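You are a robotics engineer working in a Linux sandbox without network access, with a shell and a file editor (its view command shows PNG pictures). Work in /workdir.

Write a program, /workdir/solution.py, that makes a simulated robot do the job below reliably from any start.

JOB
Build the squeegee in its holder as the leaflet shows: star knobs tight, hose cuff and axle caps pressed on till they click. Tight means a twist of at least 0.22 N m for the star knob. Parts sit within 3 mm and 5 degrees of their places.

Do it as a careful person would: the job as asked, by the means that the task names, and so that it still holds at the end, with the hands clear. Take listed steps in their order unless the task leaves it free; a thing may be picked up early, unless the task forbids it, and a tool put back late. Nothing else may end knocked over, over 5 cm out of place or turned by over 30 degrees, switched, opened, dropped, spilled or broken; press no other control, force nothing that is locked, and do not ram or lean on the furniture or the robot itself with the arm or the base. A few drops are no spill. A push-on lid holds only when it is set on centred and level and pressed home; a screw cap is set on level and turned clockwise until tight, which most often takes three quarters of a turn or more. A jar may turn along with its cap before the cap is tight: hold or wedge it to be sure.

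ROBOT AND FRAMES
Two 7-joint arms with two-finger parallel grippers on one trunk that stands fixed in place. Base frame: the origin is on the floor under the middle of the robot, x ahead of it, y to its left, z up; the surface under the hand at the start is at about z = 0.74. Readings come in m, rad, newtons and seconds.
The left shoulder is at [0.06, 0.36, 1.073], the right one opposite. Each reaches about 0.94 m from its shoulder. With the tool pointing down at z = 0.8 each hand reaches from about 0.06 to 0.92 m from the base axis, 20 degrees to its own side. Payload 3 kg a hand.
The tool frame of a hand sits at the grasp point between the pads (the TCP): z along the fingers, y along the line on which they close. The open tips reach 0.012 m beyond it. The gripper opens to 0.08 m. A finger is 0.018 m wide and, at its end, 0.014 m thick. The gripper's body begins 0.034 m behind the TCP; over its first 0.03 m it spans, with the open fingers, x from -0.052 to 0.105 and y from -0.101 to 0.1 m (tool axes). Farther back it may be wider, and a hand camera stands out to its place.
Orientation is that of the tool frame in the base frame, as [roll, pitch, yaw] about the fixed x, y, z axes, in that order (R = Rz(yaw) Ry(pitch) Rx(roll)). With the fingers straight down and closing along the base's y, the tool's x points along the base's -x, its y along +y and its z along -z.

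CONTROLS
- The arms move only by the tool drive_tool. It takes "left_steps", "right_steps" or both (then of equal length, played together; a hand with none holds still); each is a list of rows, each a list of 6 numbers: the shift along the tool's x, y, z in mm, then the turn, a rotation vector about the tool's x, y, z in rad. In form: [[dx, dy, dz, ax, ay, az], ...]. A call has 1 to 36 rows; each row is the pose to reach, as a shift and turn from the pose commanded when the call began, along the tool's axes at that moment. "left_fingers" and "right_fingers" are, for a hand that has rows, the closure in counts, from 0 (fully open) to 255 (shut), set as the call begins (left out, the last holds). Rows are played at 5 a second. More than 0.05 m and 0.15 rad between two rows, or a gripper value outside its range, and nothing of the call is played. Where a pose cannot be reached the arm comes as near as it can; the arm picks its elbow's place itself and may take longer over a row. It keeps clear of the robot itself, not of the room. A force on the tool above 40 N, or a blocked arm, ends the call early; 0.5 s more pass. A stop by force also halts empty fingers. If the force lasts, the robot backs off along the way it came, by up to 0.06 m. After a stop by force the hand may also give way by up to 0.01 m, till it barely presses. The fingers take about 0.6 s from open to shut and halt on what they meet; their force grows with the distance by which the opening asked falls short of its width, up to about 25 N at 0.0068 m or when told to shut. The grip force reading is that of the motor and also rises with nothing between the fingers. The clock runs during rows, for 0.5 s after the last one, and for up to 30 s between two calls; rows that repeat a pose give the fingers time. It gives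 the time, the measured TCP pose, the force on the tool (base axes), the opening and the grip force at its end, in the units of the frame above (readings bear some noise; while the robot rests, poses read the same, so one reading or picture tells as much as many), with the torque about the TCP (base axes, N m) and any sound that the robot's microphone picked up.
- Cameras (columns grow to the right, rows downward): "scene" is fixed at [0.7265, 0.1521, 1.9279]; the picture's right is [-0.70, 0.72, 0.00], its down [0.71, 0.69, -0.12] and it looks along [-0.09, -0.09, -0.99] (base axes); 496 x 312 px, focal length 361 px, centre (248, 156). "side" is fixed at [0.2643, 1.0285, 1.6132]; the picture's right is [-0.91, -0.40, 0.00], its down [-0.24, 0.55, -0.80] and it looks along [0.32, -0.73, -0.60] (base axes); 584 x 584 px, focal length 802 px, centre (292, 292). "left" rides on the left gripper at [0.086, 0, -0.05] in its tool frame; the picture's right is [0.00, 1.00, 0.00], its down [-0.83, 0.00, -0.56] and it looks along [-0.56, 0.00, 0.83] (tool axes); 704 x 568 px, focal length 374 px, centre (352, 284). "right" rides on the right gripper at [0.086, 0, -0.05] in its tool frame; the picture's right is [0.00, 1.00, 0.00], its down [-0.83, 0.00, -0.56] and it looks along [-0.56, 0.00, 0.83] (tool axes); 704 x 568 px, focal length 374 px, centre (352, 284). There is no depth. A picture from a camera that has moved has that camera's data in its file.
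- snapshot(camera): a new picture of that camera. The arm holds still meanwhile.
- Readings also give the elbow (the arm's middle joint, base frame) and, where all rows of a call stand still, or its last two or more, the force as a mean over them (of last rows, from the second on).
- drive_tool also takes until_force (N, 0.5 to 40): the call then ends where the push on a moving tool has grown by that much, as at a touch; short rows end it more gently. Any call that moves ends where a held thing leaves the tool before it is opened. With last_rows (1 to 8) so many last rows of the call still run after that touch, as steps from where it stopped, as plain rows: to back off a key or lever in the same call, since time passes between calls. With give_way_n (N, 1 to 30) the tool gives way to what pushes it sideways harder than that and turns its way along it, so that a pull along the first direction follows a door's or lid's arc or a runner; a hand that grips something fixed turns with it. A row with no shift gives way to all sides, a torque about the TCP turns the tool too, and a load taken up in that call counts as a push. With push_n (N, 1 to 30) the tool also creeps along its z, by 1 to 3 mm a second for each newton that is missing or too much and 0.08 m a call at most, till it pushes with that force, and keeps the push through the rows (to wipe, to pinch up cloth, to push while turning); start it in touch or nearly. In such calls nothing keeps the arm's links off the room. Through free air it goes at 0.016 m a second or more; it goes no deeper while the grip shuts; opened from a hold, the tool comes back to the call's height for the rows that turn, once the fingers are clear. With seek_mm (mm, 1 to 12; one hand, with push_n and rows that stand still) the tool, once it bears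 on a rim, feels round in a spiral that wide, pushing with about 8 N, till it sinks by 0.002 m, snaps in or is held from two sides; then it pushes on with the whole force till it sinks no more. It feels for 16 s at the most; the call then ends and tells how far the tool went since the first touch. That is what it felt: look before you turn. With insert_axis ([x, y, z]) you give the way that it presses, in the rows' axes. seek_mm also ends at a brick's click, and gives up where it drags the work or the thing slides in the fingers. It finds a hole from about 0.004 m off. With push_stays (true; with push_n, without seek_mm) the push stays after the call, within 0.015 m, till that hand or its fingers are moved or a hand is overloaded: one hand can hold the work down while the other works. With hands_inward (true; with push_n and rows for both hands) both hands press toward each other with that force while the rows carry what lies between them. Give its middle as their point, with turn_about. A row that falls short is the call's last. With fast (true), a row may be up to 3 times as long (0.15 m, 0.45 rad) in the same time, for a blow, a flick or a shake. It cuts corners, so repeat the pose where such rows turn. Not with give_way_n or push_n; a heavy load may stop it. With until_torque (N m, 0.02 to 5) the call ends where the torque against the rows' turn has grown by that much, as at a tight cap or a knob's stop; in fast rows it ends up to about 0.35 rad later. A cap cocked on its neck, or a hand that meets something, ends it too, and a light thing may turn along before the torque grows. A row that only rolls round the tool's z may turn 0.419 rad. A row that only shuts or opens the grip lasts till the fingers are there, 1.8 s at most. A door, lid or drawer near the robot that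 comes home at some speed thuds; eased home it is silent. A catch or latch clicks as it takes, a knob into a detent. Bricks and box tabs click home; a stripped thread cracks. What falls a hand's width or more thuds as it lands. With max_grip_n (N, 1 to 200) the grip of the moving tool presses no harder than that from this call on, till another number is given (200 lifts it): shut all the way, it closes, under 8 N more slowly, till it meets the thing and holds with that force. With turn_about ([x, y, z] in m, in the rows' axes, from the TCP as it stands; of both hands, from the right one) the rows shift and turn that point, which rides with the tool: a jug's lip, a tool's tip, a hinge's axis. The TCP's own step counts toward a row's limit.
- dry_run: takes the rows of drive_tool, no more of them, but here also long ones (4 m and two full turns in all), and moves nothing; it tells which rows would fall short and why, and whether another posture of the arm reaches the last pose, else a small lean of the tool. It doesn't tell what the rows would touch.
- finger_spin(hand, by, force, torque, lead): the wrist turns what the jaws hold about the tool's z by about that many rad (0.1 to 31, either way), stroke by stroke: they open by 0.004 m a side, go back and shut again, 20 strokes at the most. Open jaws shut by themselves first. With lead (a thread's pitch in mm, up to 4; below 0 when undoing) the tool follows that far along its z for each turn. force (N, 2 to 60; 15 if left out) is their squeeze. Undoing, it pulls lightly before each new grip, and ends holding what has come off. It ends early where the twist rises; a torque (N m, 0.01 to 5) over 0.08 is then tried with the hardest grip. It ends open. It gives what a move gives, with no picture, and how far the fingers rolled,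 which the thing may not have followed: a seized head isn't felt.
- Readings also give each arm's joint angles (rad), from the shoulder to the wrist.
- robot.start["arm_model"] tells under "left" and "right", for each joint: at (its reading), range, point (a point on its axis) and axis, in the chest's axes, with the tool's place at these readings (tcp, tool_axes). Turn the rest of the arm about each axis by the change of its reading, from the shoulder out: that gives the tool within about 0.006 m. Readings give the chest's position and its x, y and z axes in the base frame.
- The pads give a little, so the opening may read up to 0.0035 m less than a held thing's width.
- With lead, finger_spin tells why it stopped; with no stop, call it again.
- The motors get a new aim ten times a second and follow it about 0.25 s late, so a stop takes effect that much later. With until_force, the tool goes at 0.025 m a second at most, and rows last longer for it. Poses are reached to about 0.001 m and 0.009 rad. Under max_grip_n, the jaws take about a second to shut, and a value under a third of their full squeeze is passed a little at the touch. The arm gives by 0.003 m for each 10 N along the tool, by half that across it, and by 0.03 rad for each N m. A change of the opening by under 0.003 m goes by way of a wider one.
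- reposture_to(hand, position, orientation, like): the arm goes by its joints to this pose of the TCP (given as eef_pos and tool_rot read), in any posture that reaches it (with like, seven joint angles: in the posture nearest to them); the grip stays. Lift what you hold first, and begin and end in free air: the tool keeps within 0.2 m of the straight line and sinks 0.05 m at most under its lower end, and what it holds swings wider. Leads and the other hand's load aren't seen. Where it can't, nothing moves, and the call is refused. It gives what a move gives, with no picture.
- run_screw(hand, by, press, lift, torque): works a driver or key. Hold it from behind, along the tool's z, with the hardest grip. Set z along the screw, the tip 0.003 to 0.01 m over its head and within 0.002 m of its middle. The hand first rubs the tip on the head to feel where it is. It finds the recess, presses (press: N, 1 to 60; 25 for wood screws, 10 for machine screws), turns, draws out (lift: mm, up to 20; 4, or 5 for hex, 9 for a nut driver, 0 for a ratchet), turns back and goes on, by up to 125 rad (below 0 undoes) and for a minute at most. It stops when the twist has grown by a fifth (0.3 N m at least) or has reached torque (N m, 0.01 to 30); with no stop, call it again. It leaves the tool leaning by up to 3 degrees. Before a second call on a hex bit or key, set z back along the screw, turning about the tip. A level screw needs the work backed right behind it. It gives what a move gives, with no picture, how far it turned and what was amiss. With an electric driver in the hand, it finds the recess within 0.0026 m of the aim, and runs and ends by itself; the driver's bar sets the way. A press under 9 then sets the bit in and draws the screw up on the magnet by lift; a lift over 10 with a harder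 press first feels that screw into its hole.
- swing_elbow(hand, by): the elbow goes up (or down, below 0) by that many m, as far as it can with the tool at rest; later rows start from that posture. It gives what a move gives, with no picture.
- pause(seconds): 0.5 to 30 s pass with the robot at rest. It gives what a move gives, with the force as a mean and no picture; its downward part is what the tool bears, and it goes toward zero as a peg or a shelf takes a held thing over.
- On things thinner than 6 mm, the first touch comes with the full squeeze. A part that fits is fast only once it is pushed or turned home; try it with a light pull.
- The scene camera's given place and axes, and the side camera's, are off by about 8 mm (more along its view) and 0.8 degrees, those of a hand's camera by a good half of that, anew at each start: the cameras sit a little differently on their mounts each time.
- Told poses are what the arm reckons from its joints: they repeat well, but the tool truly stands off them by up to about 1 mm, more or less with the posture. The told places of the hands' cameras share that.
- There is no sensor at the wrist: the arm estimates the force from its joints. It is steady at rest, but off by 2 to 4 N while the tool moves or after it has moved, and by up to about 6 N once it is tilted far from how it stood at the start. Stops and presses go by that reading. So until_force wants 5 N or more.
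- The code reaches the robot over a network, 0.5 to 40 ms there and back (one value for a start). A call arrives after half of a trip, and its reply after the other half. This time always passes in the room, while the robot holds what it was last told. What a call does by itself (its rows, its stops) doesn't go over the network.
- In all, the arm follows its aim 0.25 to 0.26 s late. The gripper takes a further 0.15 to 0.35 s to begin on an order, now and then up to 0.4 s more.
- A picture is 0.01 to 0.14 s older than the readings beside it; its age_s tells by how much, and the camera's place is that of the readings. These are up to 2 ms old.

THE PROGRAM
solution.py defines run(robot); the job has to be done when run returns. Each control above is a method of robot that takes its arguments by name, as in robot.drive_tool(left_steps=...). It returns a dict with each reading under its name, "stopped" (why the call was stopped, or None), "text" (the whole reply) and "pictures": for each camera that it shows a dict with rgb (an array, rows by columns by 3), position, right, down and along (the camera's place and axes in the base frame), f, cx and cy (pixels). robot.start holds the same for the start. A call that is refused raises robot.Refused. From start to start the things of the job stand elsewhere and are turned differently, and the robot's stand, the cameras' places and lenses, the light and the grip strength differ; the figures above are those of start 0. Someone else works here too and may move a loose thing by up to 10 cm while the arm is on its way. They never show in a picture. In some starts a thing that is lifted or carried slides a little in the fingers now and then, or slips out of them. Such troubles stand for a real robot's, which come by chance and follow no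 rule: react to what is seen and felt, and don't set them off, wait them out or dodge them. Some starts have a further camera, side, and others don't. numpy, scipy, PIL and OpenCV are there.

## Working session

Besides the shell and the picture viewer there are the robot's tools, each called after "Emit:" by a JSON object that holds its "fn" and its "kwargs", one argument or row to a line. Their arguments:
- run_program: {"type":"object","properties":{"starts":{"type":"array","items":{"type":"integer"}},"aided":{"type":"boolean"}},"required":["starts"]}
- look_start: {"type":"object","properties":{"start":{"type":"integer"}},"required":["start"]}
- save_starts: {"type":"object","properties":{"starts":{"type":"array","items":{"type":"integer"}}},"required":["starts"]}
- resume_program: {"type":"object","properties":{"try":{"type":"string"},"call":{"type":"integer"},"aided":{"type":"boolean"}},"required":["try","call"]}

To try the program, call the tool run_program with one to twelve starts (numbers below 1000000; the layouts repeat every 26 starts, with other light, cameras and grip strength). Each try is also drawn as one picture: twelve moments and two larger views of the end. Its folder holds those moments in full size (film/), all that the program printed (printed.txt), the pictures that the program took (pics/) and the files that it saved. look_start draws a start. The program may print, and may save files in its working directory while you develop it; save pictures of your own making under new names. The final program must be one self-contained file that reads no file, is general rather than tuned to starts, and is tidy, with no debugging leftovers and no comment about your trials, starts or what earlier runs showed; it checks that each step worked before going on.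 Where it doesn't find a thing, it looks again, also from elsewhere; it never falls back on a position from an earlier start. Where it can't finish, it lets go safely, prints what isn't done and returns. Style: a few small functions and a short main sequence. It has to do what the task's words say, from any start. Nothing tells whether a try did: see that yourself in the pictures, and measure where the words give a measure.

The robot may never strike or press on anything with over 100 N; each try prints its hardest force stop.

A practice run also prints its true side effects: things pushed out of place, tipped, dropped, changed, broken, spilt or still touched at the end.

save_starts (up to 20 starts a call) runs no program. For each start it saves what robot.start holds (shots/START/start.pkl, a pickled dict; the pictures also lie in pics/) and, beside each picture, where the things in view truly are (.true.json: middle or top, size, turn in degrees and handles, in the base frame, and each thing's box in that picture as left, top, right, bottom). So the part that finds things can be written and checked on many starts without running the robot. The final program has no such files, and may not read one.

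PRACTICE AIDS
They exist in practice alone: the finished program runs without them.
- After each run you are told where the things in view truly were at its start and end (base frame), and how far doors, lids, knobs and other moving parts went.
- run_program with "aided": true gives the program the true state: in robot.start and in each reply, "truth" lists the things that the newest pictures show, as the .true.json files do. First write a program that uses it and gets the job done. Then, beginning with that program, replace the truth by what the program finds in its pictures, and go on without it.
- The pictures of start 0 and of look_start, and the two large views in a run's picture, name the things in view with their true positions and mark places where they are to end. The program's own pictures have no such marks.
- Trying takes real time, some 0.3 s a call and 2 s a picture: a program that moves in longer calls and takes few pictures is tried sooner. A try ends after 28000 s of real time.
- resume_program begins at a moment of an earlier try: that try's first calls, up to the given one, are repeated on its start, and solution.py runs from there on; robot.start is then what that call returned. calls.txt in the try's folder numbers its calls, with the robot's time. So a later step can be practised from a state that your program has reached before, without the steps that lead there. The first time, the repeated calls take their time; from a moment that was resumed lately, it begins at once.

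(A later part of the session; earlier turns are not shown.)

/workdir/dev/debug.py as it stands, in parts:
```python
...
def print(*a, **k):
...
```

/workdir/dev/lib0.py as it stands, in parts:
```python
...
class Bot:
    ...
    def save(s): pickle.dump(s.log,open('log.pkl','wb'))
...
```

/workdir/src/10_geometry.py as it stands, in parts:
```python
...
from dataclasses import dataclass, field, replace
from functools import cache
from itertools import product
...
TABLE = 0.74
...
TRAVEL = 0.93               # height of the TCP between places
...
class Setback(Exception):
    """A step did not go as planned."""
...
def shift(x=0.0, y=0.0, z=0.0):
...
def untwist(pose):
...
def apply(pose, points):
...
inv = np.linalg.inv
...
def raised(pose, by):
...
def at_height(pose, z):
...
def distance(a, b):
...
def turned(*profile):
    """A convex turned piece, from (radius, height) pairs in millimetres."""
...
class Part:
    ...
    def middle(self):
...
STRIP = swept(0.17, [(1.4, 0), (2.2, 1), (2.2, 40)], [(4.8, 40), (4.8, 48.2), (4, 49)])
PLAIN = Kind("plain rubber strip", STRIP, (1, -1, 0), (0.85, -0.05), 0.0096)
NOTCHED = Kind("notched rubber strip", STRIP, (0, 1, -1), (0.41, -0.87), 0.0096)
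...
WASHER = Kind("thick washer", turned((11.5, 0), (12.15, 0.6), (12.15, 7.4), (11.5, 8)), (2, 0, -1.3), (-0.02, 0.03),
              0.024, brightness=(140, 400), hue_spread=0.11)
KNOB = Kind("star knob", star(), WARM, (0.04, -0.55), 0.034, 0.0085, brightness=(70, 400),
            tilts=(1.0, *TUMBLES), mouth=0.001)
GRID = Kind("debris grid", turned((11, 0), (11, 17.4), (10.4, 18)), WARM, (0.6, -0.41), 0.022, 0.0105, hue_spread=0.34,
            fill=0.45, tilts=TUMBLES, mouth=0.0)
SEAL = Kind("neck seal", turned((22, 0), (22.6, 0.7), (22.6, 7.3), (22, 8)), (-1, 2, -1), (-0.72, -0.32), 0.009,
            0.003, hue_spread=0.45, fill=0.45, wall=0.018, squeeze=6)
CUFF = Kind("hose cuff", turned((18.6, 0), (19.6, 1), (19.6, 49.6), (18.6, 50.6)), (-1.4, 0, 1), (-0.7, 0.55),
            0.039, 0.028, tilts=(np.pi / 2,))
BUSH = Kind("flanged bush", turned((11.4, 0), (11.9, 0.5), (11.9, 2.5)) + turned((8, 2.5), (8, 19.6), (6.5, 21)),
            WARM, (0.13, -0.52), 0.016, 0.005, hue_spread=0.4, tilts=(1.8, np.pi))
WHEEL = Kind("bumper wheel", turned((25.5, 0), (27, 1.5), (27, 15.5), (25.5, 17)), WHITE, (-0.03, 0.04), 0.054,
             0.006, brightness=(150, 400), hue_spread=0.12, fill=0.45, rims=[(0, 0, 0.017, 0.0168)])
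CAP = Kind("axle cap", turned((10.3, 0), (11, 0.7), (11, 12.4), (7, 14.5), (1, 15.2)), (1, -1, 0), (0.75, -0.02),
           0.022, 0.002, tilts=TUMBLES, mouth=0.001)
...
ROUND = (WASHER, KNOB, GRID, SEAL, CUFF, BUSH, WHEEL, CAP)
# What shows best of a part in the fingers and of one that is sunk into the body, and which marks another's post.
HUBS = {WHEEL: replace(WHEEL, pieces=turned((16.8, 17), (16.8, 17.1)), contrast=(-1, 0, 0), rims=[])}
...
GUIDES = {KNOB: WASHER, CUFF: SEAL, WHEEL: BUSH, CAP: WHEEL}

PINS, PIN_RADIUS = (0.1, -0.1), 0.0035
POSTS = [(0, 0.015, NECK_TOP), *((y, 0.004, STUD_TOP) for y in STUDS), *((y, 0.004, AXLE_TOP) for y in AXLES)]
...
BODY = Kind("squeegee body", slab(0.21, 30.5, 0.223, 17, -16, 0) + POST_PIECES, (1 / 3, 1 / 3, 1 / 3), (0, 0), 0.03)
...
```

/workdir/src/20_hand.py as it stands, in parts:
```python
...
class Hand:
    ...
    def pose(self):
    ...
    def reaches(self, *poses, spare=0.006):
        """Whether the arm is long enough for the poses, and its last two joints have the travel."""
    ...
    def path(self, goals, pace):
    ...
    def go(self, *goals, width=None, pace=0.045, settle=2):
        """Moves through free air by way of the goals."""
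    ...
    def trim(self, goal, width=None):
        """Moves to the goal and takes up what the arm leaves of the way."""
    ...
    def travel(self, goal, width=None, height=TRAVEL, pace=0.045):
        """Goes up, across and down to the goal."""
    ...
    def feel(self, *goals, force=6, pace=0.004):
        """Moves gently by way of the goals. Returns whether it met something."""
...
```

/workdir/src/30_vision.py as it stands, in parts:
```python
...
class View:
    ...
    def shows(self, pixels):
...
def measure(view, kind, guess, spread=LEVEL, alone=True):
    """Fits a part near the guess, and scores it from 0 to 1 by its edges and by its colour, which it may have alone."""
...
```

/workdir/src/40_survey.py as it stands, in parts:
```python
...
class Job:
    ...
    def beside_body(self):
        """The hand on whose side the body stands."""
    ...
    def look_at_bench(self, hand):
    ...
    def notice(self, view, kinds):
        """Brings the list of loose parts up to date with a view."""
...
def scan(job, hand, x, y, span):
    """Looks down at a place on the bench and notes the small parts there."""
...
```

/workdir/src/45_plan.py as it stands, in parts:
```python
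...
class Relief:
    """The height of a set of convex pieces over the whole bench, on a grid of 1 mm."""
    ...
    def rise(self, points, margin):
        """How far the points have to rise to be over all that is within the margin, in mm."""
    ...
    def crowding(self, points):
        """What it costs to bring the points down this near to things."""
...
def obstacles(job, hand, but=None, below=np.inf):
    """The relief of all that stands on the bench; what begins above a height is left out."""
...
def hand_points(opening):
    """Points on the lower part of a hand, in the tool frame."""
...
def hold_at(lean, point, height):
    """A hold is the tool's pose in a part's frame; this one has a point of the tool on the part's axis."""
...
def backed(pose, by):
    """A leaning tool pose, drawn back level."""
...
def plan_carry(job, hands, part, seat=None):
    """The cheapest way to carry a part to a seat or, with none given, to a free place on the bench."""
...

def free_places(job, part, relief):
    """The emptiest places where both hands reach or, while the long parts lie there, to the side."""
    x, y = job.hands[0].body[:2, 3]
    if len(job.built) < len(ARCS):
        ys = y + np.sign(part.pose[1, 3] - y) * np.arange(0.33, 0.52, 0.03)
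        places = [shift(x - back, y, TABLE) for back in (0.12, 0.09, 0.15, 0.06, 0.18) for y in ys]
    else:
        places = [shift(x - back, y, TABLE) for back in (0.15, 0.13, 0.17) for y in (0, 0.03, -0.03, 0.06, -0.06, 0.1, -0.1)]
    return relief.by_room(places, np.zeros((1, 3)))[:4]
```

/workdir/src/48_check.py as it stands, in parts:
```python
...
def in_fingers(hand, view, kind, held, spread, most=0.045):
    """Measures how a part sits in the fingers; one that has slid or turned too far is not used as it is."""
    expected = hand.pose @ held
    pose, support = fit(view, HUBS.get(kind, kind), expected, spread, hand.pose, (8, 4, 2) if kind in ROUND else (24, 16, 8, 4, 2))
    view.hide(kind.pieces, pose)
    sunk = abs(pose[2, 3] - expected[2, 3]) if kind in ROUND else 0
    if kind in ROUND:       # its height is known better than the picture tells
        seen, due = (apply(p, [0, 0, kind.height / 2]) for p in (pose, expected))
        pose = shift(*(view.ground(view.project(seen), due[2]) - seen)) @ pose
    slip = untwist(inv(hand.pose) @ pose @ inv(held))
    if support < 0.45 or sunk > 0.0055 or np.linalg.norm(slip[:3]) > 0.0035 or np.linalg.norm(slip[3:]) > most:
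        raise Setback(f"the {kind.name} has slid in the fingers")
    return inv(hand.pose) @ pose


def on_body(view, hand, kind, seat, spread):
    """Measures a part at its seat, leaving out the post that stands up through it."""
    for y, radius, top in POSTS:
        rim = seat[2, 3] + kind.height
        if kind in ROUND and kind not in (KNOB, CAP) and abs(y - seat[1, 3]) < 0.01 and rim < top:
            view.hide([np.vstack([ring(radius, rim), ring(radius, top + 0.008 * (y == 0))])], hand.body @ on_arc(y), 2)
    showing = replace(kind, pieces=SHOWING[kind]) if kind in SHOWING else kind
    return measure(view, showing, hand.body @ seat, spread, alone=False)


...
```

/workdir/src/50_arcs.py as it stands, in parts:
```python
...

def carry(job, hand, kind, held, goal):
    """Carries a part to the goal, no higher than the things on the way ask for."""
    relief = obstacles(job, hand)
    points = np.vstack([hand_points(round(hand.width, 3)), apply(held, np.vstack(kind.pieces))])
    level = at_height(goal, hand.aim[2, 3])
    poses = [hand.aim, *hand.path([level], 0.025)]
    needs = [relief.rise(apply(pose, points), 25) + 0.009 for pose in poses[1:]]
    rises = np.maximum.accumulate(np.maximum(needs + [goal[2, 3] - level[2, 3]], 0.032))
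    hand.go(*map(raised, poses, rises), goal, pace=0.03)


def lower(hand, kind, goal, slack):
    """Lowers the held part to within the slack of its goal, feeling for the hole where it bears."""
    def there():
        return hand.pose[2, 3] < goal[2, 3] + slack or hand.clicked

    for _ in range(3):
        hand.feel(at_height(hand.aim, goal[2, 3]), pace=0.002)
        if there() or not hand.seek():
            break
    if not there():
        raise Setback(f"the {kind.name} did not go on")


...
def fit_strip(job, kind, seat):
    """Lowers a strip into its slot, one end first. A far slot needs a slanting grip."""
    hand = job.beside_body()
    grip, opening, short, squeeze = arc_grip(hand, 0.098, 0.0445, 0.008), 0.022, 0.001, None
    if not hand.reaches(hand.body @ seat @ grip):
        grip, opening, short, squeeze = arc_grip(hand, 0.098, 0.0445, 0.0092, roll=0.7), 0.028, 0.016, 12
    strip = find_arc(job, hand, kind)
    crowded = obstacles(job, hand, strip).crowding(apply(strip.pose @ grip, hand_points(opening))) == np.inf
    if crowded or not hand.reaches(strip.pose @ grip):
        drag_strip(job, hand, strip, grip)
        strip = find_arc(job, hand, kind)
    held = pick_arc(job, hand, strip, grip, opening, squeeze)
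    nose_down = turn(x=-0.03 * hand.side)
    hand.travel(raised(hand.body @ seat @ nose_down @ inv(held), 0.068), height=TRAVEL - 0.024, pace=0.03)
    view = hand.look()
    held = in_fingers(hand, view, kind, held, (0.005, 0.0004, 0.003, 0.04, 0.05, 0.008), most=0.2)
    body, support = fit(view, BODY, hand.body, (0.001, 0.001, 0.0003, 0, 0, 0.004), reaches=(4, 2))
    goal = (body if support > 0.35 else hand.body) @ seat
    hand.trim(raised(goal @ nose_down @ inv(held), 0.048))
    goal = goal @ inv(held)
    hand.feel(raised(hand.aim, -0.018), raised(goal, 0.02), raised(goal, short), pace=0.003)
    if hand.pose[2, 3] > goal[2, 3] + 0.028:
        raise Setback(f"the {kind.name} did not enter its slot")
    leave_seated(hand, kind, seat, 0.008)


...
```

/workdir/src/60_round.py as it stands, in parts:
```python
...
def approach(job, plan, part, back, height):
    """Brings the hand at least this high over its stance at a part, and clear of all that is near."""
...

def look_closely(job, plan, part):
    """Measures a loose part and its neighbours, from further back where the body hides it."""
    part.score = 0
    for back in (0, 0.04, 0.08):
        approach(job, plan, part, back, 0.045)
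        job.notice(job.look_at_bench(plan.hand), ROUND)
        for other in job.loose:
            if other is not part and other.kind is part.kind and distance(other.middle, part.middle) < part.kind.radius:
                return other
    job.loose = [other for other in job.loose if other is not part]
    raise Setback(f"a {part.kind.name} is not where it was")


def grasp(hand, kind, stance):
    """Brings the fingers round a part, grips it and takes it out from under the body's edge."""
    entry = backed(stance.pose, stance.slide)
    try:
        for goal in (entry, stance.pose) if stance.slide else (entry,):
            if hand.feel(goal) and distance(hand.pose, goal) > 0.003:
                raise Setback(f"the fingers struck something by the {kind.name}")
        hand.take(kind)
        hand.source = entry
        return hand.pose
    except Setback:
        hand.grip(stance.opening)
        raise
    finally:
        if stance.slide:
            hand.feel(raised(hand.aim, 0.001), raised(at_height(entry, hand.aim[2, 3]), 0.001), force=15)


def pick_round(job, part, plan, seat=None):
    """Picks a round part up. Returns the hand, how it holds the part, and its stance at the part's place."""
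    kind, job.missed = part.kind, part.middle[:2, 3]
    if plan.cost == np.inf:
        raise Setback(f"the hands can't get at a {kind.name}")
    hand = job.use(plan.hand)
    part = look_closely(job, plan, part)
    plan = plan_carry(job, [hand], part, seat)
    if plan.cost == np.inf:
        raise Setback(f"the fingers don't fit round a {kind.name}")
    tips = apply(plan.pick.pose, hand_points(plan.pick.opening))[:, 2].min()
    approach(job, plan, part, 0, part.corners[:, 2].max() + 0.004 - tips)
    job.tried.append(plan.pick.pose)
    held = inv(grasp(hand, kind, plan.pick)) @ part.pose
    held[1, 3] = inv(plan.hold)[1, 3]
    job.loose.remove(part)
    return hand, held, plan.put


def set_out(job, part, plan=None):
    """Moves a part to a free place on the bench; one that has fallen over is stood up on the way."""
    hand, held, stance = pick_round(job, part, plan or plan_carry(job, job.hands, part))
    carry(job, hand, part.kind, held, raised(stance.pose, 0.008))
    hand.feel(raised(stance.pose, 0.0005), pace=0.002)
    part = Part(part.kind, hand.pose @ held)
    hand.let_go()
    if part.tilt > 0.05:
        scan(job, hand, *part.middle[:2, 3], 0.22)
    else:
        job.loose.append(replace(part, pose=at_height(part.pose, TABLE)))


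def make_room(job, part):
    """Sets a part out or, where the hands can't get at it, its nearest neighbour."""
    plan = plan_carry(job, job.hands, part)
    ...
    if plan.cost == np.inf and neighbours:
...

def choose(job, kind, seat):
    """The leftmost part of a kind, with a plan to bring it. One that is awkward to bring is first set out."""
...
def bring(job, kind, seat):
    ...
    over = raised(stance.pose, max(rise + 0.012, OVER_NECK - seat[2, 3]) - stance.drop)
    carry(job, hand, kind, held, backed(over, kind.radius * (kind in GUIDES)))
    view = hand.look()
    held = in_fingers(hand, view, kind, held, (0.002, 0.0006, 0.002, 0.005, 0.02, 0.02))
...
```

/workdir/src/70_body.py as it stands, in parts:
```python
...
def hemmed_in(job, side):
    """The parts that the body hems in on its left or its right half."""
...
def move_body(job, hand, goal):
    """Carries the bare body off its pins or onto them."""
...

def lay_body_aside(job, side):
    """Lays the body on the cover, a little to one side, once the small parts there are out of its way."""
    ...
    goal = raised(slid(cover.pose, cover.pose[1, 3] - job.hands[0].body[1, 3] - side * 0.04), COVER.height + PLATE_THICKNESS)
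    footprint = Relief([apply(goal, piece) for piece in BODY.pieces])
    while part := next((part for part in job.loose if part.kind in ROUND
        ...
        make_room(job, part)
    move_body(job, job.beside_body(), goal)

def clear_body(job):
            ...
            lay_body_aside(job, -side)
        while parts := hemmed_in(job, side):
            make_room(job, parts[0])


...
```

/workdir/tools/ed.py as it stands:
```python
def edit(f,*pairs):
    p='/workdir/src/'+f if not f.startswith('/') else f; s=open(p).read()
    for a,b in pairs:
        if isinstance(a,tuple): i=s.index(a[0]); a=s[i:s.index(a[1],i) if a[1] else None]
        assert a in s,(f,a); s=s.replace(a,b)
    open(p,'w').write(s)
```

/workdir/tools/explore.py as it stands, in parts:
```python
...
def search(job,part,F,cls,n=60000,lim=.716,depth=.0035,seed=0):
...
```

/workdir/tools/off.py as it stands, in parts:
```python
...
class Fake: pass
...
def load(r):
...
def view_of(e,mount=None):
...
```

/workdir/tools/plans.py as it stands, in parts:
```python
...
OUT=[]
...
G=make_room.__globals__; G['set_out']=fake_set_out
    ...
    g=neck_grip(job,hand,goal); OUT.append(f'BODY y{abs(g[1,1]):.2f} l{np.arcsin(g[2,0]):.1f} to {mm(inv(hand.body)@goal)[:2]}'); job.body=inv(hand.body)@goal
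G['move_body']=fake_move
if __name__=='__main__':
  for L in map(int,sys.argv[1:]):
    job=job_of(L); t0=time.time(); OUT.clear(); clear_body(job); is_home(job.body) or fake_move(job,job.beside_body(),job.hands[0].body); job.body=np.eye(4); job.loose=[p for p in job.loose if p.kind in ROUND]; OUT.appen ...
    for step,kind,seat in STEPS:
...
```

View /tmp/a.png

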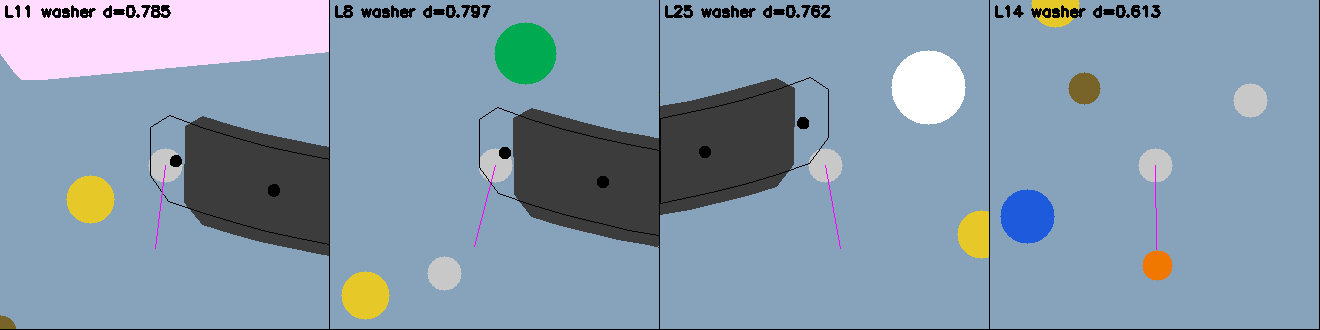

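```bash
cd /workdir && python3 - <<'E'
import sys; sys.path.insert(0,'tools')
from ed import edit
edit('45_plan.py',
("def free_places(job, part, relief):","""def plan_rake(job, hand, part):
    \"\"\"The first and last pose in which shut fingers draw a part toward the robot.\"\"\"
    before, after, points = obstacles(job, hand), obstacles(job, hand, part), hand_points(0.0)
    ways = [(np.inf, None)]
    for lean, aside, length in product((-0.1, -0.2, -0.3, -0.4), (0, 0.004, -0.004, 0.007, -0.007), (0.06, 0.04)):
        behind = shift(*part.middle[:2, 3] + [part.kind.radius + 0.008, aside], TABLE)
        poses = [shift(-x) @ behind @ hold_at(lean, (0.009, 0, 0.012), 0.0025) for x in np.linspace(0, length, 7)]
        if hand.reaches(poses[0], at_height(poses[0], TRAVEL)):
            cost = max(before.crowding(apply(poses[0], points)), *(after.crowding(apply(pose, points)) for pose in poses))
            ways.append((cost + 50 * abs(aside) - 10 * length, poses[::6]))
    cost, poses = min(ways, key=lambda way: way[0])
    if cost == np.inf:
        raise Setback(f"the hands can't get at a {part.kind.name}")
    return poses


def free_places(job, part, relief):"""))
edit('60_round.py',
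(("def make_room(job, part):","def choose("),"""def rake(job, part):
    \"\"\"Draws a part out of a place where the fingers don't fit round it.\"\"\"
    hand, job.missed = job.hands[int(part.pose[1, 3] < 0)], part.middle[:2, 3]
    part = find_again(job, part, [scan(job, hand, *job.missed, 0.22)])
    start, end = plan_rake(job, hand, part)
    hand.travel(raised(start, part.kind.height + 0.02), width=0)
    hand.trim(raised(start, part.kind.height + 0.004))
    if hand.feel(start):
        raise Setback(f"the fingers struck something by the {part.kind.name}")
    hand.feel(end, force=10, pace=0.005)
    job.loose.remove(part)
    scan(job, hand, *hand.pose[:2, 3], 0.22)


def make_room(job, part):
    \"\"\"Sets a part out or, where the hands can't get at it, its nearest neighbour.\"\"\"
    for other in sorted(job.loose, key=lambda other: distance(other.middle, part.middle)):
        if other.kind in ROUND and distance(other.middle, part.middle) < 0.09:
            plan = plan_carry(job, job.hands, other)
            if plan.cost < np.inf:
                return set_out(job, other, plan)
    rake(job, part)


"""),
(("def look_closely(job, plan, part):","def grasp("),"""def find_again(job, part, looks):
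    \"\"\"Measures a loose part and its neighbours afresh, with one look after another till it shows.\"\"\"
    part.score = 0
    for look in looks:
        look()
        for other in job.loose:
            if other is not part and other.kind is part.kind and distance(other.middle, part.middle) < part.kind.radius:
                return other
    job.loose = [other for other in job.loose if other is not part]
    raise Setback(f"a {part.kind.name} is not where it was")


def look_closely(job, plan, part, back):
    approach(job, plan, part, back, 0.045)
    job.notice(job.look_at_bench(plan.hand), ROUND)


"""),
("    part = look_closely(job, plan, part)\n","    part = find_again(job, part, [partial(look_closely, job, plan, part, back) for back in (0, 0.04, 0.08)])\n"),
("find_again(job, part, [scan(job, hand, *job.missed, 0.22)])","find_again(job, part, [partial(scan, job, hand, *job.missed, 0.22)])"),
("def set_out(job, part, plan=None):","def set_out(job, part, plan):"),
("pick_round(job, part, plan or plan_carry(job, job.hands, part))","pick_round(job, part, plan)"))
edit('10_geometry.py',("from functools import cache","from functools import cache, partial"))
edit('50_arcs.py',
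("""    hand.travel(raised(hand.body @ seat @ nose_down @ inv(held), 0.068), height=TRAVEL - 0.024, pace=0.03)
""","""    over = raised(hand.body @ seat @ nose_down @ inv(held), 0.068)
    hand.travel(over, height=over[2, 3] + 0.04 * (seat[0, 3] > 0), pace=0.025)
"""))
edit('48_check.py',("poses = [hand.aim, *hand.path([level], 0.025)]","poses = [hand.aim, *hand.path([level], 0.02)]"),("goal, pace=0.03)","goal, pace=0.025)"))
edit('/workdir/tools/plans.py',("G['move_body']=fake_move","""G['move_body']=fake_move
def fake_rake(job,part):
    a,b=plan_rake(job,job.hands[int(part.pose[1,3]<0)],part); OUT.append(f'RAKE {np.round((a-part.pose)[:2,3]*1000)} l{np.arcsin(a[2,0]):.1f} {distance(a,b):.2f}'); part.pose=shift(-distance(a,b)+.007)@part.pose
G['rake']=fake_rake"""))
E
python3 tools/plans.py 11 3 25 8 14
```

```text
Traceback (most recent call last):
  File "<stdin>", line 75, in <module>
  File "/workdir/tools/ed.py", line 5, in edit
    assert a in s,(f,a); s=s.replace(a,b)
           ^^^^^^
AssertionError: ('48_check.py', 'poses = [hand.aim, *hand.path([level], 0.025)]')
Traceback (most recent call last):
  File "/workdir/tools/plans.py", line 36, in <module>
    job=job_of(L); t0=time.time(); OUT.clear(); clear_body(job); is_home(job.body) or fake_move(job,job.beside_body(),job.hands[0].body); job.body=np.eye(4); job.loose=[p for p in job.loose if p.kind in ROUND]; OUT.append(f'[{time.time()-t0:.0f}s]')
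                                                ~~~~~~~~~~^^^^^
  File "<string>", line 1639, in clear_body
  File "<string>", line 1439, in make_room
  File "<string>", line 1421, in rake
  File "<string>", line 1355, in find_again
  File "<string>", line 876, in scan
  File "<string>", line 352, in travel
AttributeError: 'H' object has no attribute 'aim'
```

```bash
cd /workdir && python3 - <<'E'
import sys; sys.path.insert(0,'tools')
from ed import edit
edit('50_arcs.py',
(("def carry(job","def lower("),"""def carry(job, hand, kind, held, *goals):
    \"\"\"Carries a part by way of the goals, no higher than the things on the way ask for.\"\"\"
    relief = obstacles(job, hand)
    points = np.vstack([hand_points(round(hand.width, 3)), apply(held, np.vstack(kind.pieces))])
    poses = [hand.aim, *hand.path([at_height(goal, hand.aim[2, 3]) for goal in goals], 0.022)]
    needs = [relief.rise(apply(pose, points), 25) + 0.009 for pose in poses[1:]]
    rises = np.maximum.accumulate(np.maximum(needs + [goals[-1][2, 3] - hand.aim[2, 3]], 0.032))
    hand.go(*map(raised, poses, rises), goals[-1], pace=0.03)


"""))
edit('60_round.py',
("""    carry(job, hand, kind, held, backed(over, kind.radius * (kind in GUIDES)))
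""","""    fronts = [shift(-by) @ over for by in (0.09, 0.07)]
    fronts = [pose for pose in fronts if hand.reaches(pose, at_height(pose, hand.aim[2, 3] + 0.03))]
    carry(job, hand, kind, held, *fronts[:1], backed(over, kind.radius * (kind in GUIDES)))
"""))
edit('/workdir/tools/plans.py',("G['move_body']=fake_move","""G['move_body']=fake_move
def fake_rake(job,part):
    a,b=plan_rake(job,job.hands[int(part.pose[1,3]<0)],part); OUT.append(f'RAKE {np.round((a-part.pose)[:2,3]*1000)} l{np.arcsin(a[2,0]):.1f} {distance(a,b):.2f}'); part.pose=shift(-distance(a,b)+.007)@part.pose
G['rake']=fake_rake"""))
E
python3 tools/plans.py 11 3 25 8 14
```

```text
11 12s BODY y0.00 l-0.1 to [-95.9, -40.2] | so | RAKE [27.  7.] l-0.2 0.06 | BODY y0.00 l-0.1 to [-0.0, 0.0] | [10s]
3 7s so | BODY y0.00 l-0.0 to [-79.2, -39.9] | so | so | BODY y0.00 l-0.0 to [0.0, 0.0] | [6s]
25 7s so | so | BODY y0.00 l0.4 to [-95.4, 39.7] | so | BODY y0.00 l0.4 to [0.0, 0.0] | [6s] | washer[-36, -221] 1.7 l0.50 o14 s0.04 a0 pk1.2 put0.0
8 6s so | BODY y0.00 l-0.2 to [-96.2, -39.0] | so | so | BODY y0.00 l-0.2 to [0.8, 0.9] | [5s] | washer[-11, 212] 2.4 l0.90 o14 s0.04 a0 pk1.5 put0.0
14 7s so | so | BODY y0.00 l0.2 to [-83.6, 40.2] | so | BODY y0.00 l0.2 to [0.0, 0.0] | [6s]
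```

```bash
cd /workdir && python3 - <<'E'
import sys; sys.path.insert(0,'tools')
from ed import edit
edit('70_body.py',
("def lay_body_aside(job, side):","""def clear_away(job, find, *details):
    \"\"\"Sets parts out till no more are found.\"\"\"
    for _ in range(8):
        parts = find(job, *details)
        if not parts:
            return
        make_room(job, parts[0])
    raise Setback("a part could not be cleared away")


def underneath(job, footprint):
    return [part for part in job.loose if part.kind in ROUND and footprint.rise(part.corners, 6) > 0.01]


def lay_body_aside(job, side):"""),
(("    footprint = Relief(","    move_body(job, job.beside_body(), goal)"),"""    clear_away(job, underneath, Relief([apply(goal, piece) for piece in BODY.pieces]))
"""),
("""        while parts := hemmed_in(job, side):
            make_room(job, parts[0])
""","""        clear_away(job, hemmed_in, side)
"""))
E
for s in 43 50; do n=$(grep -n "wheel did not go home" runs/024_start$s/trace.txt | head -1 | cut -d: -f1); sed -n "$((n-14)),$((n))p" runs/024_start$s/trace.txt | sed 's/{[^}]*}//; s/ T \[[^]]*\]//' | cut -c1-250; done; grep -h "ONBODY is_seated bumper" runs/024_*/trace.txt | cut -d' ' -f9- | tr '\n' ';' | cut -c1-1800
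```

```text
[1245 c625 v110 1613] r carry>go 24   p [0.8337, -0.0834, 0.8708] miss [0.1, 0.4, -0.5, -1.7, -6.4, 2.8] F [0.6, -0.2, -0.4] w 0.0529 23.0 
[1245 c626 v111 1614] HELD bumper wheel 0.97 [1.5, -0.6, -1.0, -0.0, 6.4, 3.5]
[1245 c626 v111 1614] ONBODY bring flanged bush 0.9 [-0.2, 0.6, -0.0, -0.0, 0.0, -0.0]
[1246 c627 v111 1615] r trim>go 3   p [0.8413, -0.0571, 0.8457] miss [0.2, -0.4, -0.9, 0.7, 2.7, -5.3] F [1.3, 0.2, -0.5] w 0.0529 24.0 
[1247 c628 v111 1616] r bring>trim 2   p [0.8413, -0.0564, 0.8467] miss [0.4, -0.1, -0.8, -5.2, -0.2, -0.5] F [1.2, 0.2, -0.9] w 0.0529 24.3 
[1249 c629 v111 1621] r lower>feel 18   p [0.8416, -0.0566, 0.8315] miss [0.7, -0.3, 16.9, -7.1, 0.3, -0.5] F [0.3, -0.9, -0.8] w 0.0529 24.0 stopped in row 10 (right hand): the force on the tool changed by as much as was asked; the commanded pose no
[1255 c630 v111 1656] r lower>seek 2   p [0.8389, -0.0582, 0.8155] miss [-2.7, -1.6, -16.0, 10.9, -13.9, -6.0] F [2.1, 0.6, 2.4] w 0.0529 24.4 the right tool went since the first touch: [-0.0026, -0.0015, 0.0002] | stopped in row 2 (right hand): it s
[1256 c631 v111 1661] r lower>feel 2   p [0.8388, -0.058, 0.8155] miss [-0.1, 0.2, 0.9, -0.6, 1.7, 3.3] F [0.8, 0.7, 3.9] w 0.0529 23.5 
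[1257 c632 v111 1665] r let_go>grip 1 w>0.0589  p [0.8389, -0.0581, 0.8144] miss [0.0, 0.1, -0.2, -0.6, 1.7, 1.3] F [0.6, 0.4, 1.2] w 0.0588 0.0 
[1258 c633 v111 1667] r let_go>go 4   p [0.8388, -0.0581, 0.8647] miss [-0.1, 0.1, 0.1, -0.6, 1.7, 1.3] F [1.7, -0.2, -0.1] w 0.0588 0.0 
[1258 c634 v112 1669] ONBODY is_seated bumper wheel 0.21 [-1.7, -1.0, 0.6, -21.0, -14.6, 23.9]
[1258 c634 v112 1669] NOT SEATED bumper wheel
[1262 c635 v112 1672] r leave_seated>feel 14   p [0.8387, -0.058, 0.8147] miss [-0.2, 0.2, 0.1, -0.6, 1.7, 1.3] F [1.4, 0.5, 0.4] w 0.0588 0.0 
[1263 c636 v112 1681] r take>grip 1 w>0.0000  p [0.8389, -0.058, 0.8145] miss [0.0, 0.2, -0.1, -0.0, -0.0, 2.0] F [1.2, 0.2, 0.2] w 0.0529 23.8 
[1263 c636 v112 1681] PRINT Setback: the bumper wheel did not go home.
[1087 c572 v105 1503] l take>grip 1 w>0.0000  p [0.9183, 0.4602, 0.7615] miss [0.0, 0.2, 0.3, 1.5, -2.7, 1.4] F [2.5, -0.9, 0.5] w 0.0527 37.7 
[1092 c573 v105 1511] l carry>go 25   p [0.8941, 0.4129, 0.8483] miss [-0.6, -1.0, 0.2, 7.0, 0.7, -1.3] F [0.2, -1.7, 1.2] w 0.0527 38.2 
[1097 c574 v105 1517] l carry>go 20   p [0.8775, 0.3795, 0.8718] miss [0.2, -0.4, -0.1, 9.2, -4.1, -2.5] F [-1.2, -2.1, 0.8] w 0.0527 37.9 
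[1097 c575 v106 1518] HELD bumper wheel 0.91 [2.0, -0.8, -0.9, 0.4, -2.0, 0.8]
[1097 c575 v106 1518] ONBODY bring flanged bush 0.95 [-0.8, 0.9, -0.0, -0.0, 0.0, 0.0]
[1098 c576 v106 1519] l trim>go 3   p [0.8882, 0.3569, 0.848] miss [-0.7, -0.6, -0.7, 9.2, -4.1, -2.5] F [-1.6, -2.5, 0.8] w 0.0527 38.0 
[1099 c577 v106 1520] l bring>trim 2   p [0.8893, 0.3578, 0.8494] miss [0.4, 0.3, 0.7, -4.6, 4.0, 4.8] F [-1.1, -2.3, 1.2] w 0.0527 37.5 
[1103 c578 v106 1527] l lower>feel 18   p [0.8894, 0.3578, 0.8173] miss [0.5, 0.3, 0.6, -2.9, 5.0, 4.8] F [-1.7, -2.6, 2.1] w 0.0527 38.0 
[1104 c579 v106 1529] l let_go>grip 1 w>0.0587  p [0.8894, 0.3578, 0.8173] miss [0.5, 0.3, 0.6, -2.9, 5.0, 4.8] F [-1.9, -2.3, 2.3] w 0.0587 0.0 
[1106 c580 v106 1530] l let_go>go 4   p [0.8891, 0.3577, 0.8674] miss [0.2, 0.2, 0.7, -2.9, 5.0, 4.8] F [-1.4, -3.0, 0.4] w 0.0587 0.0 
[1106 c581 v107 1531] ONBODY is_seated bumper wheel 0.24 [-0.3, 0.3, 0.2, -14.2, -7.3, -12.6]
[1106 c581 v107 1531] NOT SEATED bumper wheel
[1109 c582 v107 1533] l leave_seated>feel 14   p [0.8892, 0.3576, 0.8174] miss [0.3, 0.1, 0.7, -2.9, 5.0, 4.8] F [-1.0, -3.7, 0.7] w 0.0587 0.1 
[1110 c583 v107 1539] l take>grip 1 w>0.0000  p [0.8892, 0.3576, 0.8172] miss [0.3, 0.1, 0.5, -2.9, 5.0, 4.8] F [-1.1, -3.7, 0.7] w 0.0527 37.8 
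[1110 c583 v107 1539] PRINT Setback: the bumper wheel did not go home.
0.51 [-0.3, -0.6, 0.7, -13.9, -3.7, 29.4];0.55 [0.1, -0.5, 0.0, -10.4, -14.3, -29.1];0.47 [0.4, -0.9, 0.2, 8.5, -11.8, 22.7];0.61 [-0.7, -0.6, -0.3, -15.6, -15.7, 7.1];0.57 [0.3, -1.3, -0.1, 7.0, -23.7, 25.5];0.71 [0.6, -0.8, -0.2, -9.1, -13.6, 25.3];0.19 [-0.5, -0.1, 0.7, -12.0, -6.2, -8.7];0.28 [0.5, -0.1, 0.4, -11.9, -4.2, 21.2];0.19 [0.1, 0.1, 0.9, 7.1, 2.7, -8.5];0.19 [-0.9, 0.7, 0.7, 8.1, 1.1, 7.4];0.21 [-0.8, 0.4, 0.5, 11.9, -0.5, -6.0];0.23 [-0.8, 0.5, 0.8, 16.1, -1.4, -4.6];0.37 [-1.6, -0.5, 0.3, -9.8, -4.3, -11.6];0.23 [-1.5, -0.5, 1.9, 6.2, -13.3, 26.7];0.63 [-1.3, -1.2, 0.5, 4.9, -13.9, -7.2];0.02 [0.6, -1.3, -0.4, 14.7, 0.5, -27.7];0.0 [-0.5, -0.7, -2.2, 7.6, -1.1, -36.9];0.02 [0.6, 0.4, 3.1, -2.0, 1.3, 37.5];0.0 [0.5, 0.7, -1.4, -2.7, 0.3, -43.7];0.0 [0.3, 0.9, -1.0, -1.5, 1.0, -49.1];0.66 [-2.2, -0.7, 0.2, 21.8, -17.9, -41.8];0.21 [-1.7, -1.0, 0.6, -21.0, -14.6, 23.9];0.24 [-0.8, -1.0, 0.4, -25.0, 0.5, -32.2];0.1 [-1.0, -0.9, -4.6, -2.5, -4.5, 156.8];0.25 [-0.1, -0.5, 1.0, -19.2, -4.5, 26.0];0.52 [-1.3, -0.0, -0.1, -15.0, -3.2, -31.2];0.59 [-0.9, -0.4, -0.5, -8.3, -27.0, -43.6];0.65 [-1.4, -2.6, 0.3, 14.4, -24.3, 15.2];0.38 [-0.5, 0.0, -0.4, -4.6, -18.0, 45.2];0.24 [-0.3, 0.3, 0.2, -14.2, -7.3, -12.6];0.24 [-0.0, -0.1, 0.4, -13.6, -5.1, 11.8];0.7 [-0.8, -1.6, 0.0, 7.7, -10.8, -37.7];0.33 [-1.3, -0.7, 0.6, 1.3, -15.0, 36.7];0.54 [-0.1, -0.6, -0.8, 8.7, -18.3, 12.1];0.7 [-0.7, -0.5, -1.0, -5.1, -11.2, -2.3];0.5 [-0.6, -1.3, 0.6, 12.2, -13.9, 51.9];0.5 [-0.5, -0.0, -0.1, -14.1, -21.3, -51.5];
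```

```bash
cd /workdir && cat > tools/scores.py <<'E'
import glob,re,collections,sys
D=collections.defaultdict(list)
for d in sys.argv[1:]:
    s=d.split('start')[-1]
    for l in open(d+'/trace.txt'):
        m=re.search(r' v(\d+) \d+\] (ONBODY is_seated|HELD) (.*?) ([\d.]+) \[(.*)\]',l)
        if m: D[m[2].split()[-1],m[3].split()[-1]].append((float(m[4]),f'{s}:{m[1]}',[float(x) for x in m[5].split(',')]))
for k,v in sorted(D.items()):
    v.sort(); import numpy as np
    A=np.array([x[2] for x in v])
    print(*k,len(v),'med',v[len(v)//2][0],'low',' '.join(f'{a}@{b}' for a,b,_ in v[:5]),'| p95',np.percentile(abs(A),95,axis=0).round(1).tolist())
E
python3 tools/scores.py $(ls -d runs/024_* | grep -v "start40\|start38") runs/025_start{0,4,13,24}; python3 tools/pics.py 24 6 0.9 240 43:112 50:107 50:116 33:104 37:122 55:103
```

```text
HELD bush 20 med 0.75 low 0.48@33:100 0.51@58:107 0.57@44:102 0.61@55:101 0.62@43:102 | p95 [2.2, 0.5, 1.9, 0.6, 3.7, 3.9]
HELD cap 20 med 0.89 low 0.6@58:121 0.64@44:114 0.72@37:131 0.77@33:114 0.8@39:119 | p95 [1.1, 0.5, 0.6, 0.4, 7.8, 1.6]
HELD cover 15 med 0.71 low 0.66@13:27 0.66@43:31 0.67@33:27 0.67@37:44 0.67@39:25 | p95 [0.1, 0.6, 1.7, 38.2, 7.9, 3.4]
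HELD cuff 10 med 0.7 low 0.59@55:96 0.61@39:97 0.66@28:98 0.67@44:100 0.69@48:105 | p95 [1.0, 0.5, 1.0, 2.5, 7.9, 8.6]
HELD grid 10 med 0.85 low 0.68@48:99 0.76@33:92 0.76@55:90 0.79@28:92 0.84@43:94 | p95 [1.6, 0.5, 1.1, 0.9, 3.4, 6.5]
HELD knob 175 med 0.15 low 0.01@44:87 0.01@50:76 0.01@50:82 0.03@39:69 0.03@50:79 | p95 [2.5, 0.7, 1.7, 1.2, 13.6, 16.7]
HELD seal 11 med 0.77 low 0.61@58:102 0.68@28:95 0.71@33:95 0.73@44:93 0.74@44:96 | p95 [1.0, 0.8, 1.2, 4.3, 34.3, 10.0]
HELD strip 28 med 0.71 low 0.59@44:17 0.65@37:39 0.65@44:22 0.66@33:22 0.67@13:18 | p95 [0.5, 0.9, 1.2, 20.2, 11.7, 6.1]
HELD washer 58 med 0.85 low 0.0@13:34 0.0@28:38 0.6@37:53 0.62@33:33 0.7@13:43 | p95 [0.8, 0.5, 1.0, 0.7, 9.9, 3.2]
HELD wheel 26 med 0.92 low 0.85@44:108 0.85@58:113 0.87@33:106 0.89@44:111 0.9@33:109 | p95 [2.2, 0.8, 2.5, 2.9, 6.4, 6.1]
is_seated bush 20 med 0.76 low 0.5@33:101 0.62@44:103 0.63@37:116 0.63@37:121 0.63@58:108 | p95 [1.1, 1.6, 1.2, 6.3, 8.6, 49.8]
is_seated cover 14 med 0.75 low 0.63@28:26 0.7@43:32 0.71@33:28 0.72@44:28 0.72@48:33 | p95 [1.0, 3.1, 1.6, 7.9, 33.8, 4.8]
is_seated grid 10 med 0.42 low 0.2@58:100 0.28@28:93 0.33@37:107 0.36@39:92 0.39@48:100 | p95 [1.5, 1.0, 4.7, 7.5, 11.3, 64.5]
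is_seated knob 16 med 0.65 low 0.52@13:47 0.53@24:56 0.54@0:46 0.57@13:60 0.61@4:59 | p95 [0.8, 1.2, 2.0, 10.6, 7.5, 637.0]
is_seated seal 12 med 0.83 low 0.48@44:97 0.5@33:96 0.61@37:110 0.73@39:95 0.79@28:96 | p95 [0.9, 1.2, 12.8, 4.9, 5.6, 83.1]
is_seated strip 27 med 0.68 low 0.58@28:17 0.58@33:18 0.58@33:23 0.59@24:19 0.6@13:23 | p95 [0.9, 2.1, 2.3, 17.8, 15.9, 7.1]
is_seated washer 56 med 0.93 low 0.59@13:38 0.7@58:41 0.73@58:47 0.76@24:40 0.82@58:38 | p95 [1.4, 0.9, 2.1, 3.5, 9.2, 35.2]
is_seated wheel 26 med 0.51 low 0.1@43:120 0.21@43:112 0.23@39:111 0.24@43:116 0.24@50:107 | p95 [1.7, 1.5, 1.7, 21.6, 24.2, 51.8]
```

View /tmp/a.png

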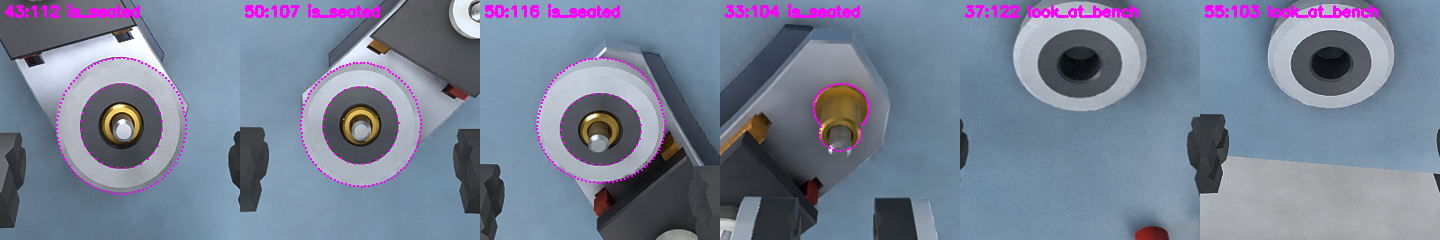

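```bash
cd /workdir && python3 - <<'E'
import sys; sys.path.insert(0,'tools')
from ed import edit
edit('10_geometry.py',
(("# What shows best of a part","PINS, PIN_RADIUS"),"""# What shows best of a part in the fingers and on the body, and which part marks another's post.
HUB = replace(WHEEL, pieces=turned((16.8, 17), (16.8, 17.1)), contrast=(-1, 0, 0), rims=[],
              brightness=(20, 130), hue_spread=0.25)
SHOWING = {PLAIN: replace(PLAIN, pieces=STRIP[18:]), NOTCHED: replace(NOTCHED, pieces=STRIP[18:]), WHEEL: HUB,
           GRID: replace(GRID, pieces=turned((11, 13), (11, 17.4), (10.4, 18)))}
GUIDES = {KNOB: WASHER, CUFF: SEAL, WHEEL: BUSH, CAP: WHEEL}

"""))
edit('48_check.py',("HUBS.get(kind, kind), expected","HUB if kind is WHEEL else kind, expected"),
("""    showing = replace(kind, pieces=SHOWING[kind]) if kind in SHOWING else kind
    return measure(view, showing, hand.body""","""    return measure(view, SHOWING.get(kind, kind), hand.body"""))
E
cat > /tmp/c.py <<'E'
import sys,re; sys.path.insert(0,'/workdir/tools')
from off import *
out=[]
for d in sorted(glob.glob('/workdir/runs/024_*')):
    if d[-2:] in('40','38'): continue
    log=load(d)
    for i,e in enumerate(log):
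        if e['tag']=='is_seated' and e['fits'] and 'wheel' in e['fits'][-1][0]:
            h=Fake(); h.body=e['body']; seat=inv(e['body'])@e['fits'][-1][1]
            p=on_body(view_of(e),h,WHEEL,seat,(0.001, 0.001, 0.005, 0.02, 0.02, 0.2)); o=untwist(inv(h.body@seat)@p.pose)
            q=on_body(view_of(e),h,WHEEL,raised(seat,-.006),(0.001, 0.001, 0.005, 0.02, 0.02, 0.2)); oq=untwist(inv(h.body@seat)@q.pose)
            out.append(f'{p.score:.2f} z{o[2]*1000:.1f} ({q.score:.2f} {oq[2]*1000+6:.1f})')
print('; '.join(out))
E
python3 /tmp/c.py; python3 tools/pics.py 24 4 1.2 300 28:38 58:100 28:93 44:97; cp /tmp/a.png /tmp/b.png; python3 tools/pics.py 25 2 1.2 300 13:34 13:38;  python3 -c "
from PIL import Image; a=Image.open('/tmp/a.png'); b=Image.open('/tmp/b.png'); c=Image.new('RGB',(1800,300)); c.paste(b,(0,0)); c.paste(a,(1200,0)); c.save('/tmp/a.png')"
```

```text
1.00 z2.0 (0.97 7.9); 0.94 z1.5 (0.97 7.4); 1.00 z1.6 (0.36 6.9); 0.97 z1.2 (0.92 7.1); 0.97 z1.7 (0.98 7.6); 0.98 z1.4 (0.97 7.3); 0.99 z1.9 (1.00 7.9); 0.94 z2.6 (0.94 8.5); 0.98 z2.3 (0.97 8.2); 0.92 z2.3 (0.10 -0.4); 0.94 z2.8 (0.95 8.7); 0.98 z2.9 (0.95 8.8); 0.96 z2.8 (0.95 8.7); 1.00 z3.0 (0.89 8.9); 0.97 z1.8 (0.07 -1.3); 0.97 z1.4 (0.98 7.4); 0.91 z2.4 (0.14 -1.4); 0.97 z1.5 (0.98 7.5); 0.98 z1.5 (0.98 7.5); 1.00 z1.6 (1.00 7.6); 0.95 z2.1 (0.95 8.0); 0.98 z2.4 (0.97 8.4); 1.00 z1.6 (0.95 7.5); 0.92 z0.6 (0.92 6.5); 0.92 z2.1 (0.05 -2.0); 1.00 z1.4 (0.89 7.3)
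```

View /tmp/a.png

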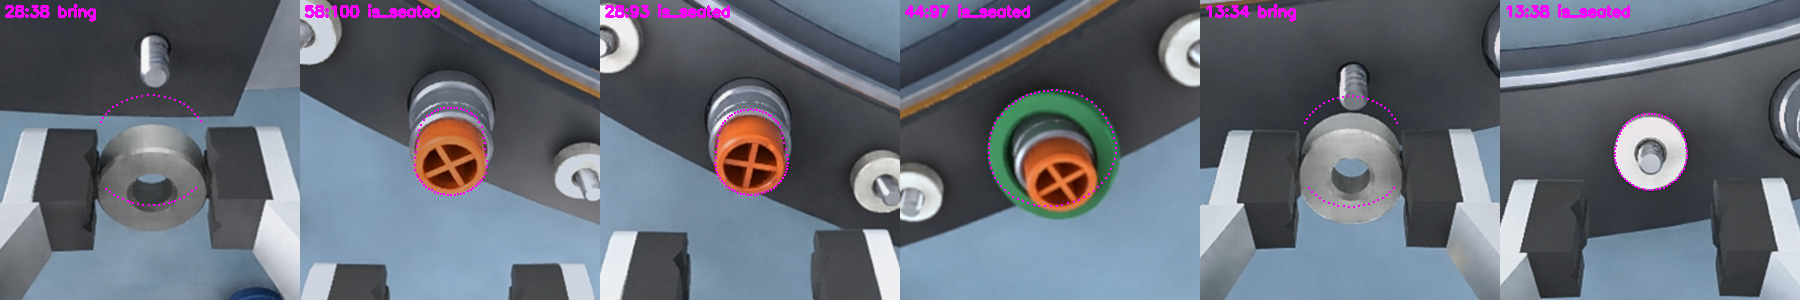

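```bash
cd /workdir && cat > /tmp/c.py <<'E'
import sys,re; sys.path.insert(0,'/workdir/tools')
from off import *
V=[]
for d in sorted(glob.glob('/workdir/runs/024_*')+glob.glob('/workdir/runs/023_*')):
    if d[-2:] in('40','38'): continue
    try: log=load(d)
    except: continue
    for i,e in enumerate(log):
        if e['tag']=='is_seated' and e['fits'] and 'grid' in e['fits'][-1][0]: V.append(e)
S=(0.001, 0.001, 0.005, 0.02, 0.02, 0.2)
for prof in ([(11,13),(11,17.4),(10.4,18)],[(11,9.5),(11,17.4),(10.4,18)],[(11.1,9),(11.1,17.4),(10.6,18)],[(11.3,9),(11.3,17.4),(10.6,18)]):
    SHOWING[GRID]=replace(GRID,pieces=turned(*prof)); out=[]
    for e in V:
        h=Fake(); h.body=e['body']; seat=shift(z=.038)
        p=on_body(view_of(e),h,GRID,seat,S); o=untwist(inv(h.body@seat)@p.pose); out.append(f'{p.score:.2f}/{o[2]*1000:.1f}')
    print(prof,' '.join(out))
E
python3 /tmp/c.py; grep -h -i "grid" runs/024_start28/*.txt | grep -v "^\[" | head -3 | cut -c1-300; ls runs/024_start28
```

```text
[(11, 13), (11, 17.4), (10.4, 18)] 0.36/1.1 0.48/-0.6 0.53/1.4 0.19/2.4 0.50/0.6 0.44/3.7 0.47/6.3 0.76/0.9 0.30/4.8 0.58/0.7 0.35/2.1 0.36/2.9 0.50/0.8 0.52/1.2 0.39/3.5 0.54/1.0 0.42/4.6 0.24/2.1
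[(11, 9.5), (11, 17.4), (10.4, 18)] 0.62/3.4 0.47/-0.7 0.60/4.2 0.64/3.9 0.64/4.0 0.70/3.7 0.64/3.5 0.83/0.5 0.47/7.4 0.59/0.9 0.63/3.4 0.59/3.1 0.64/3.4 0.56/3.7 0.76/2.7 0.65/4.1 0.56/2.2 0.62/3.9
[(11.1, 9), (11.1, 17.4), (10.6, 18)] 0.68/2.0 0.46/-1.2 0.59/3.3 0.49/2.8 0.59/1.9 0.63/1.8 0.71/2.2 0.78/-1.0 0.50/6.1 0.64/-0.1 0.75/2.2 0.68/2.1 0.65/2.4 0.48/2.5 0.72/1.1 0.62/2.9 0.62/0.7 0.69/2.7
[(11.3, 9), (11.3, 17.4), (10.6, 18)] 0.66/0.3 0.43/-1.8 0.58/1.9 0.54/1.9 0.66/0.9 0.65/-0.5 0.70/0.1 0.76/-3.3 0.50/4.8 0.65/-2.4 0.71/0.4 0.72/0.4 0.71/1.3 0.56/1.1 0.74/-1.0 0.58/1.3 0.66/-1.1 0.65/1.2
calls.txt
film
film.png
layout.pkl
log.pkl
pics
printed.txt
solution.py
state_106.pkl
state_125.pkl
state_145.pkl
state_186.pkl
state_260.pkl
state_33.pkl
state_334.pkl
state_408.pkl
state_48.pkl
state_484.pkl
state_504.pkl
state_521.pkl
state_537.pkl
state_555.pkl
state_574.pkl
state_594.pkl
state_615.pkl
state_63.pkl
state_635.pkl
state_87.pkl
trace.txt
```

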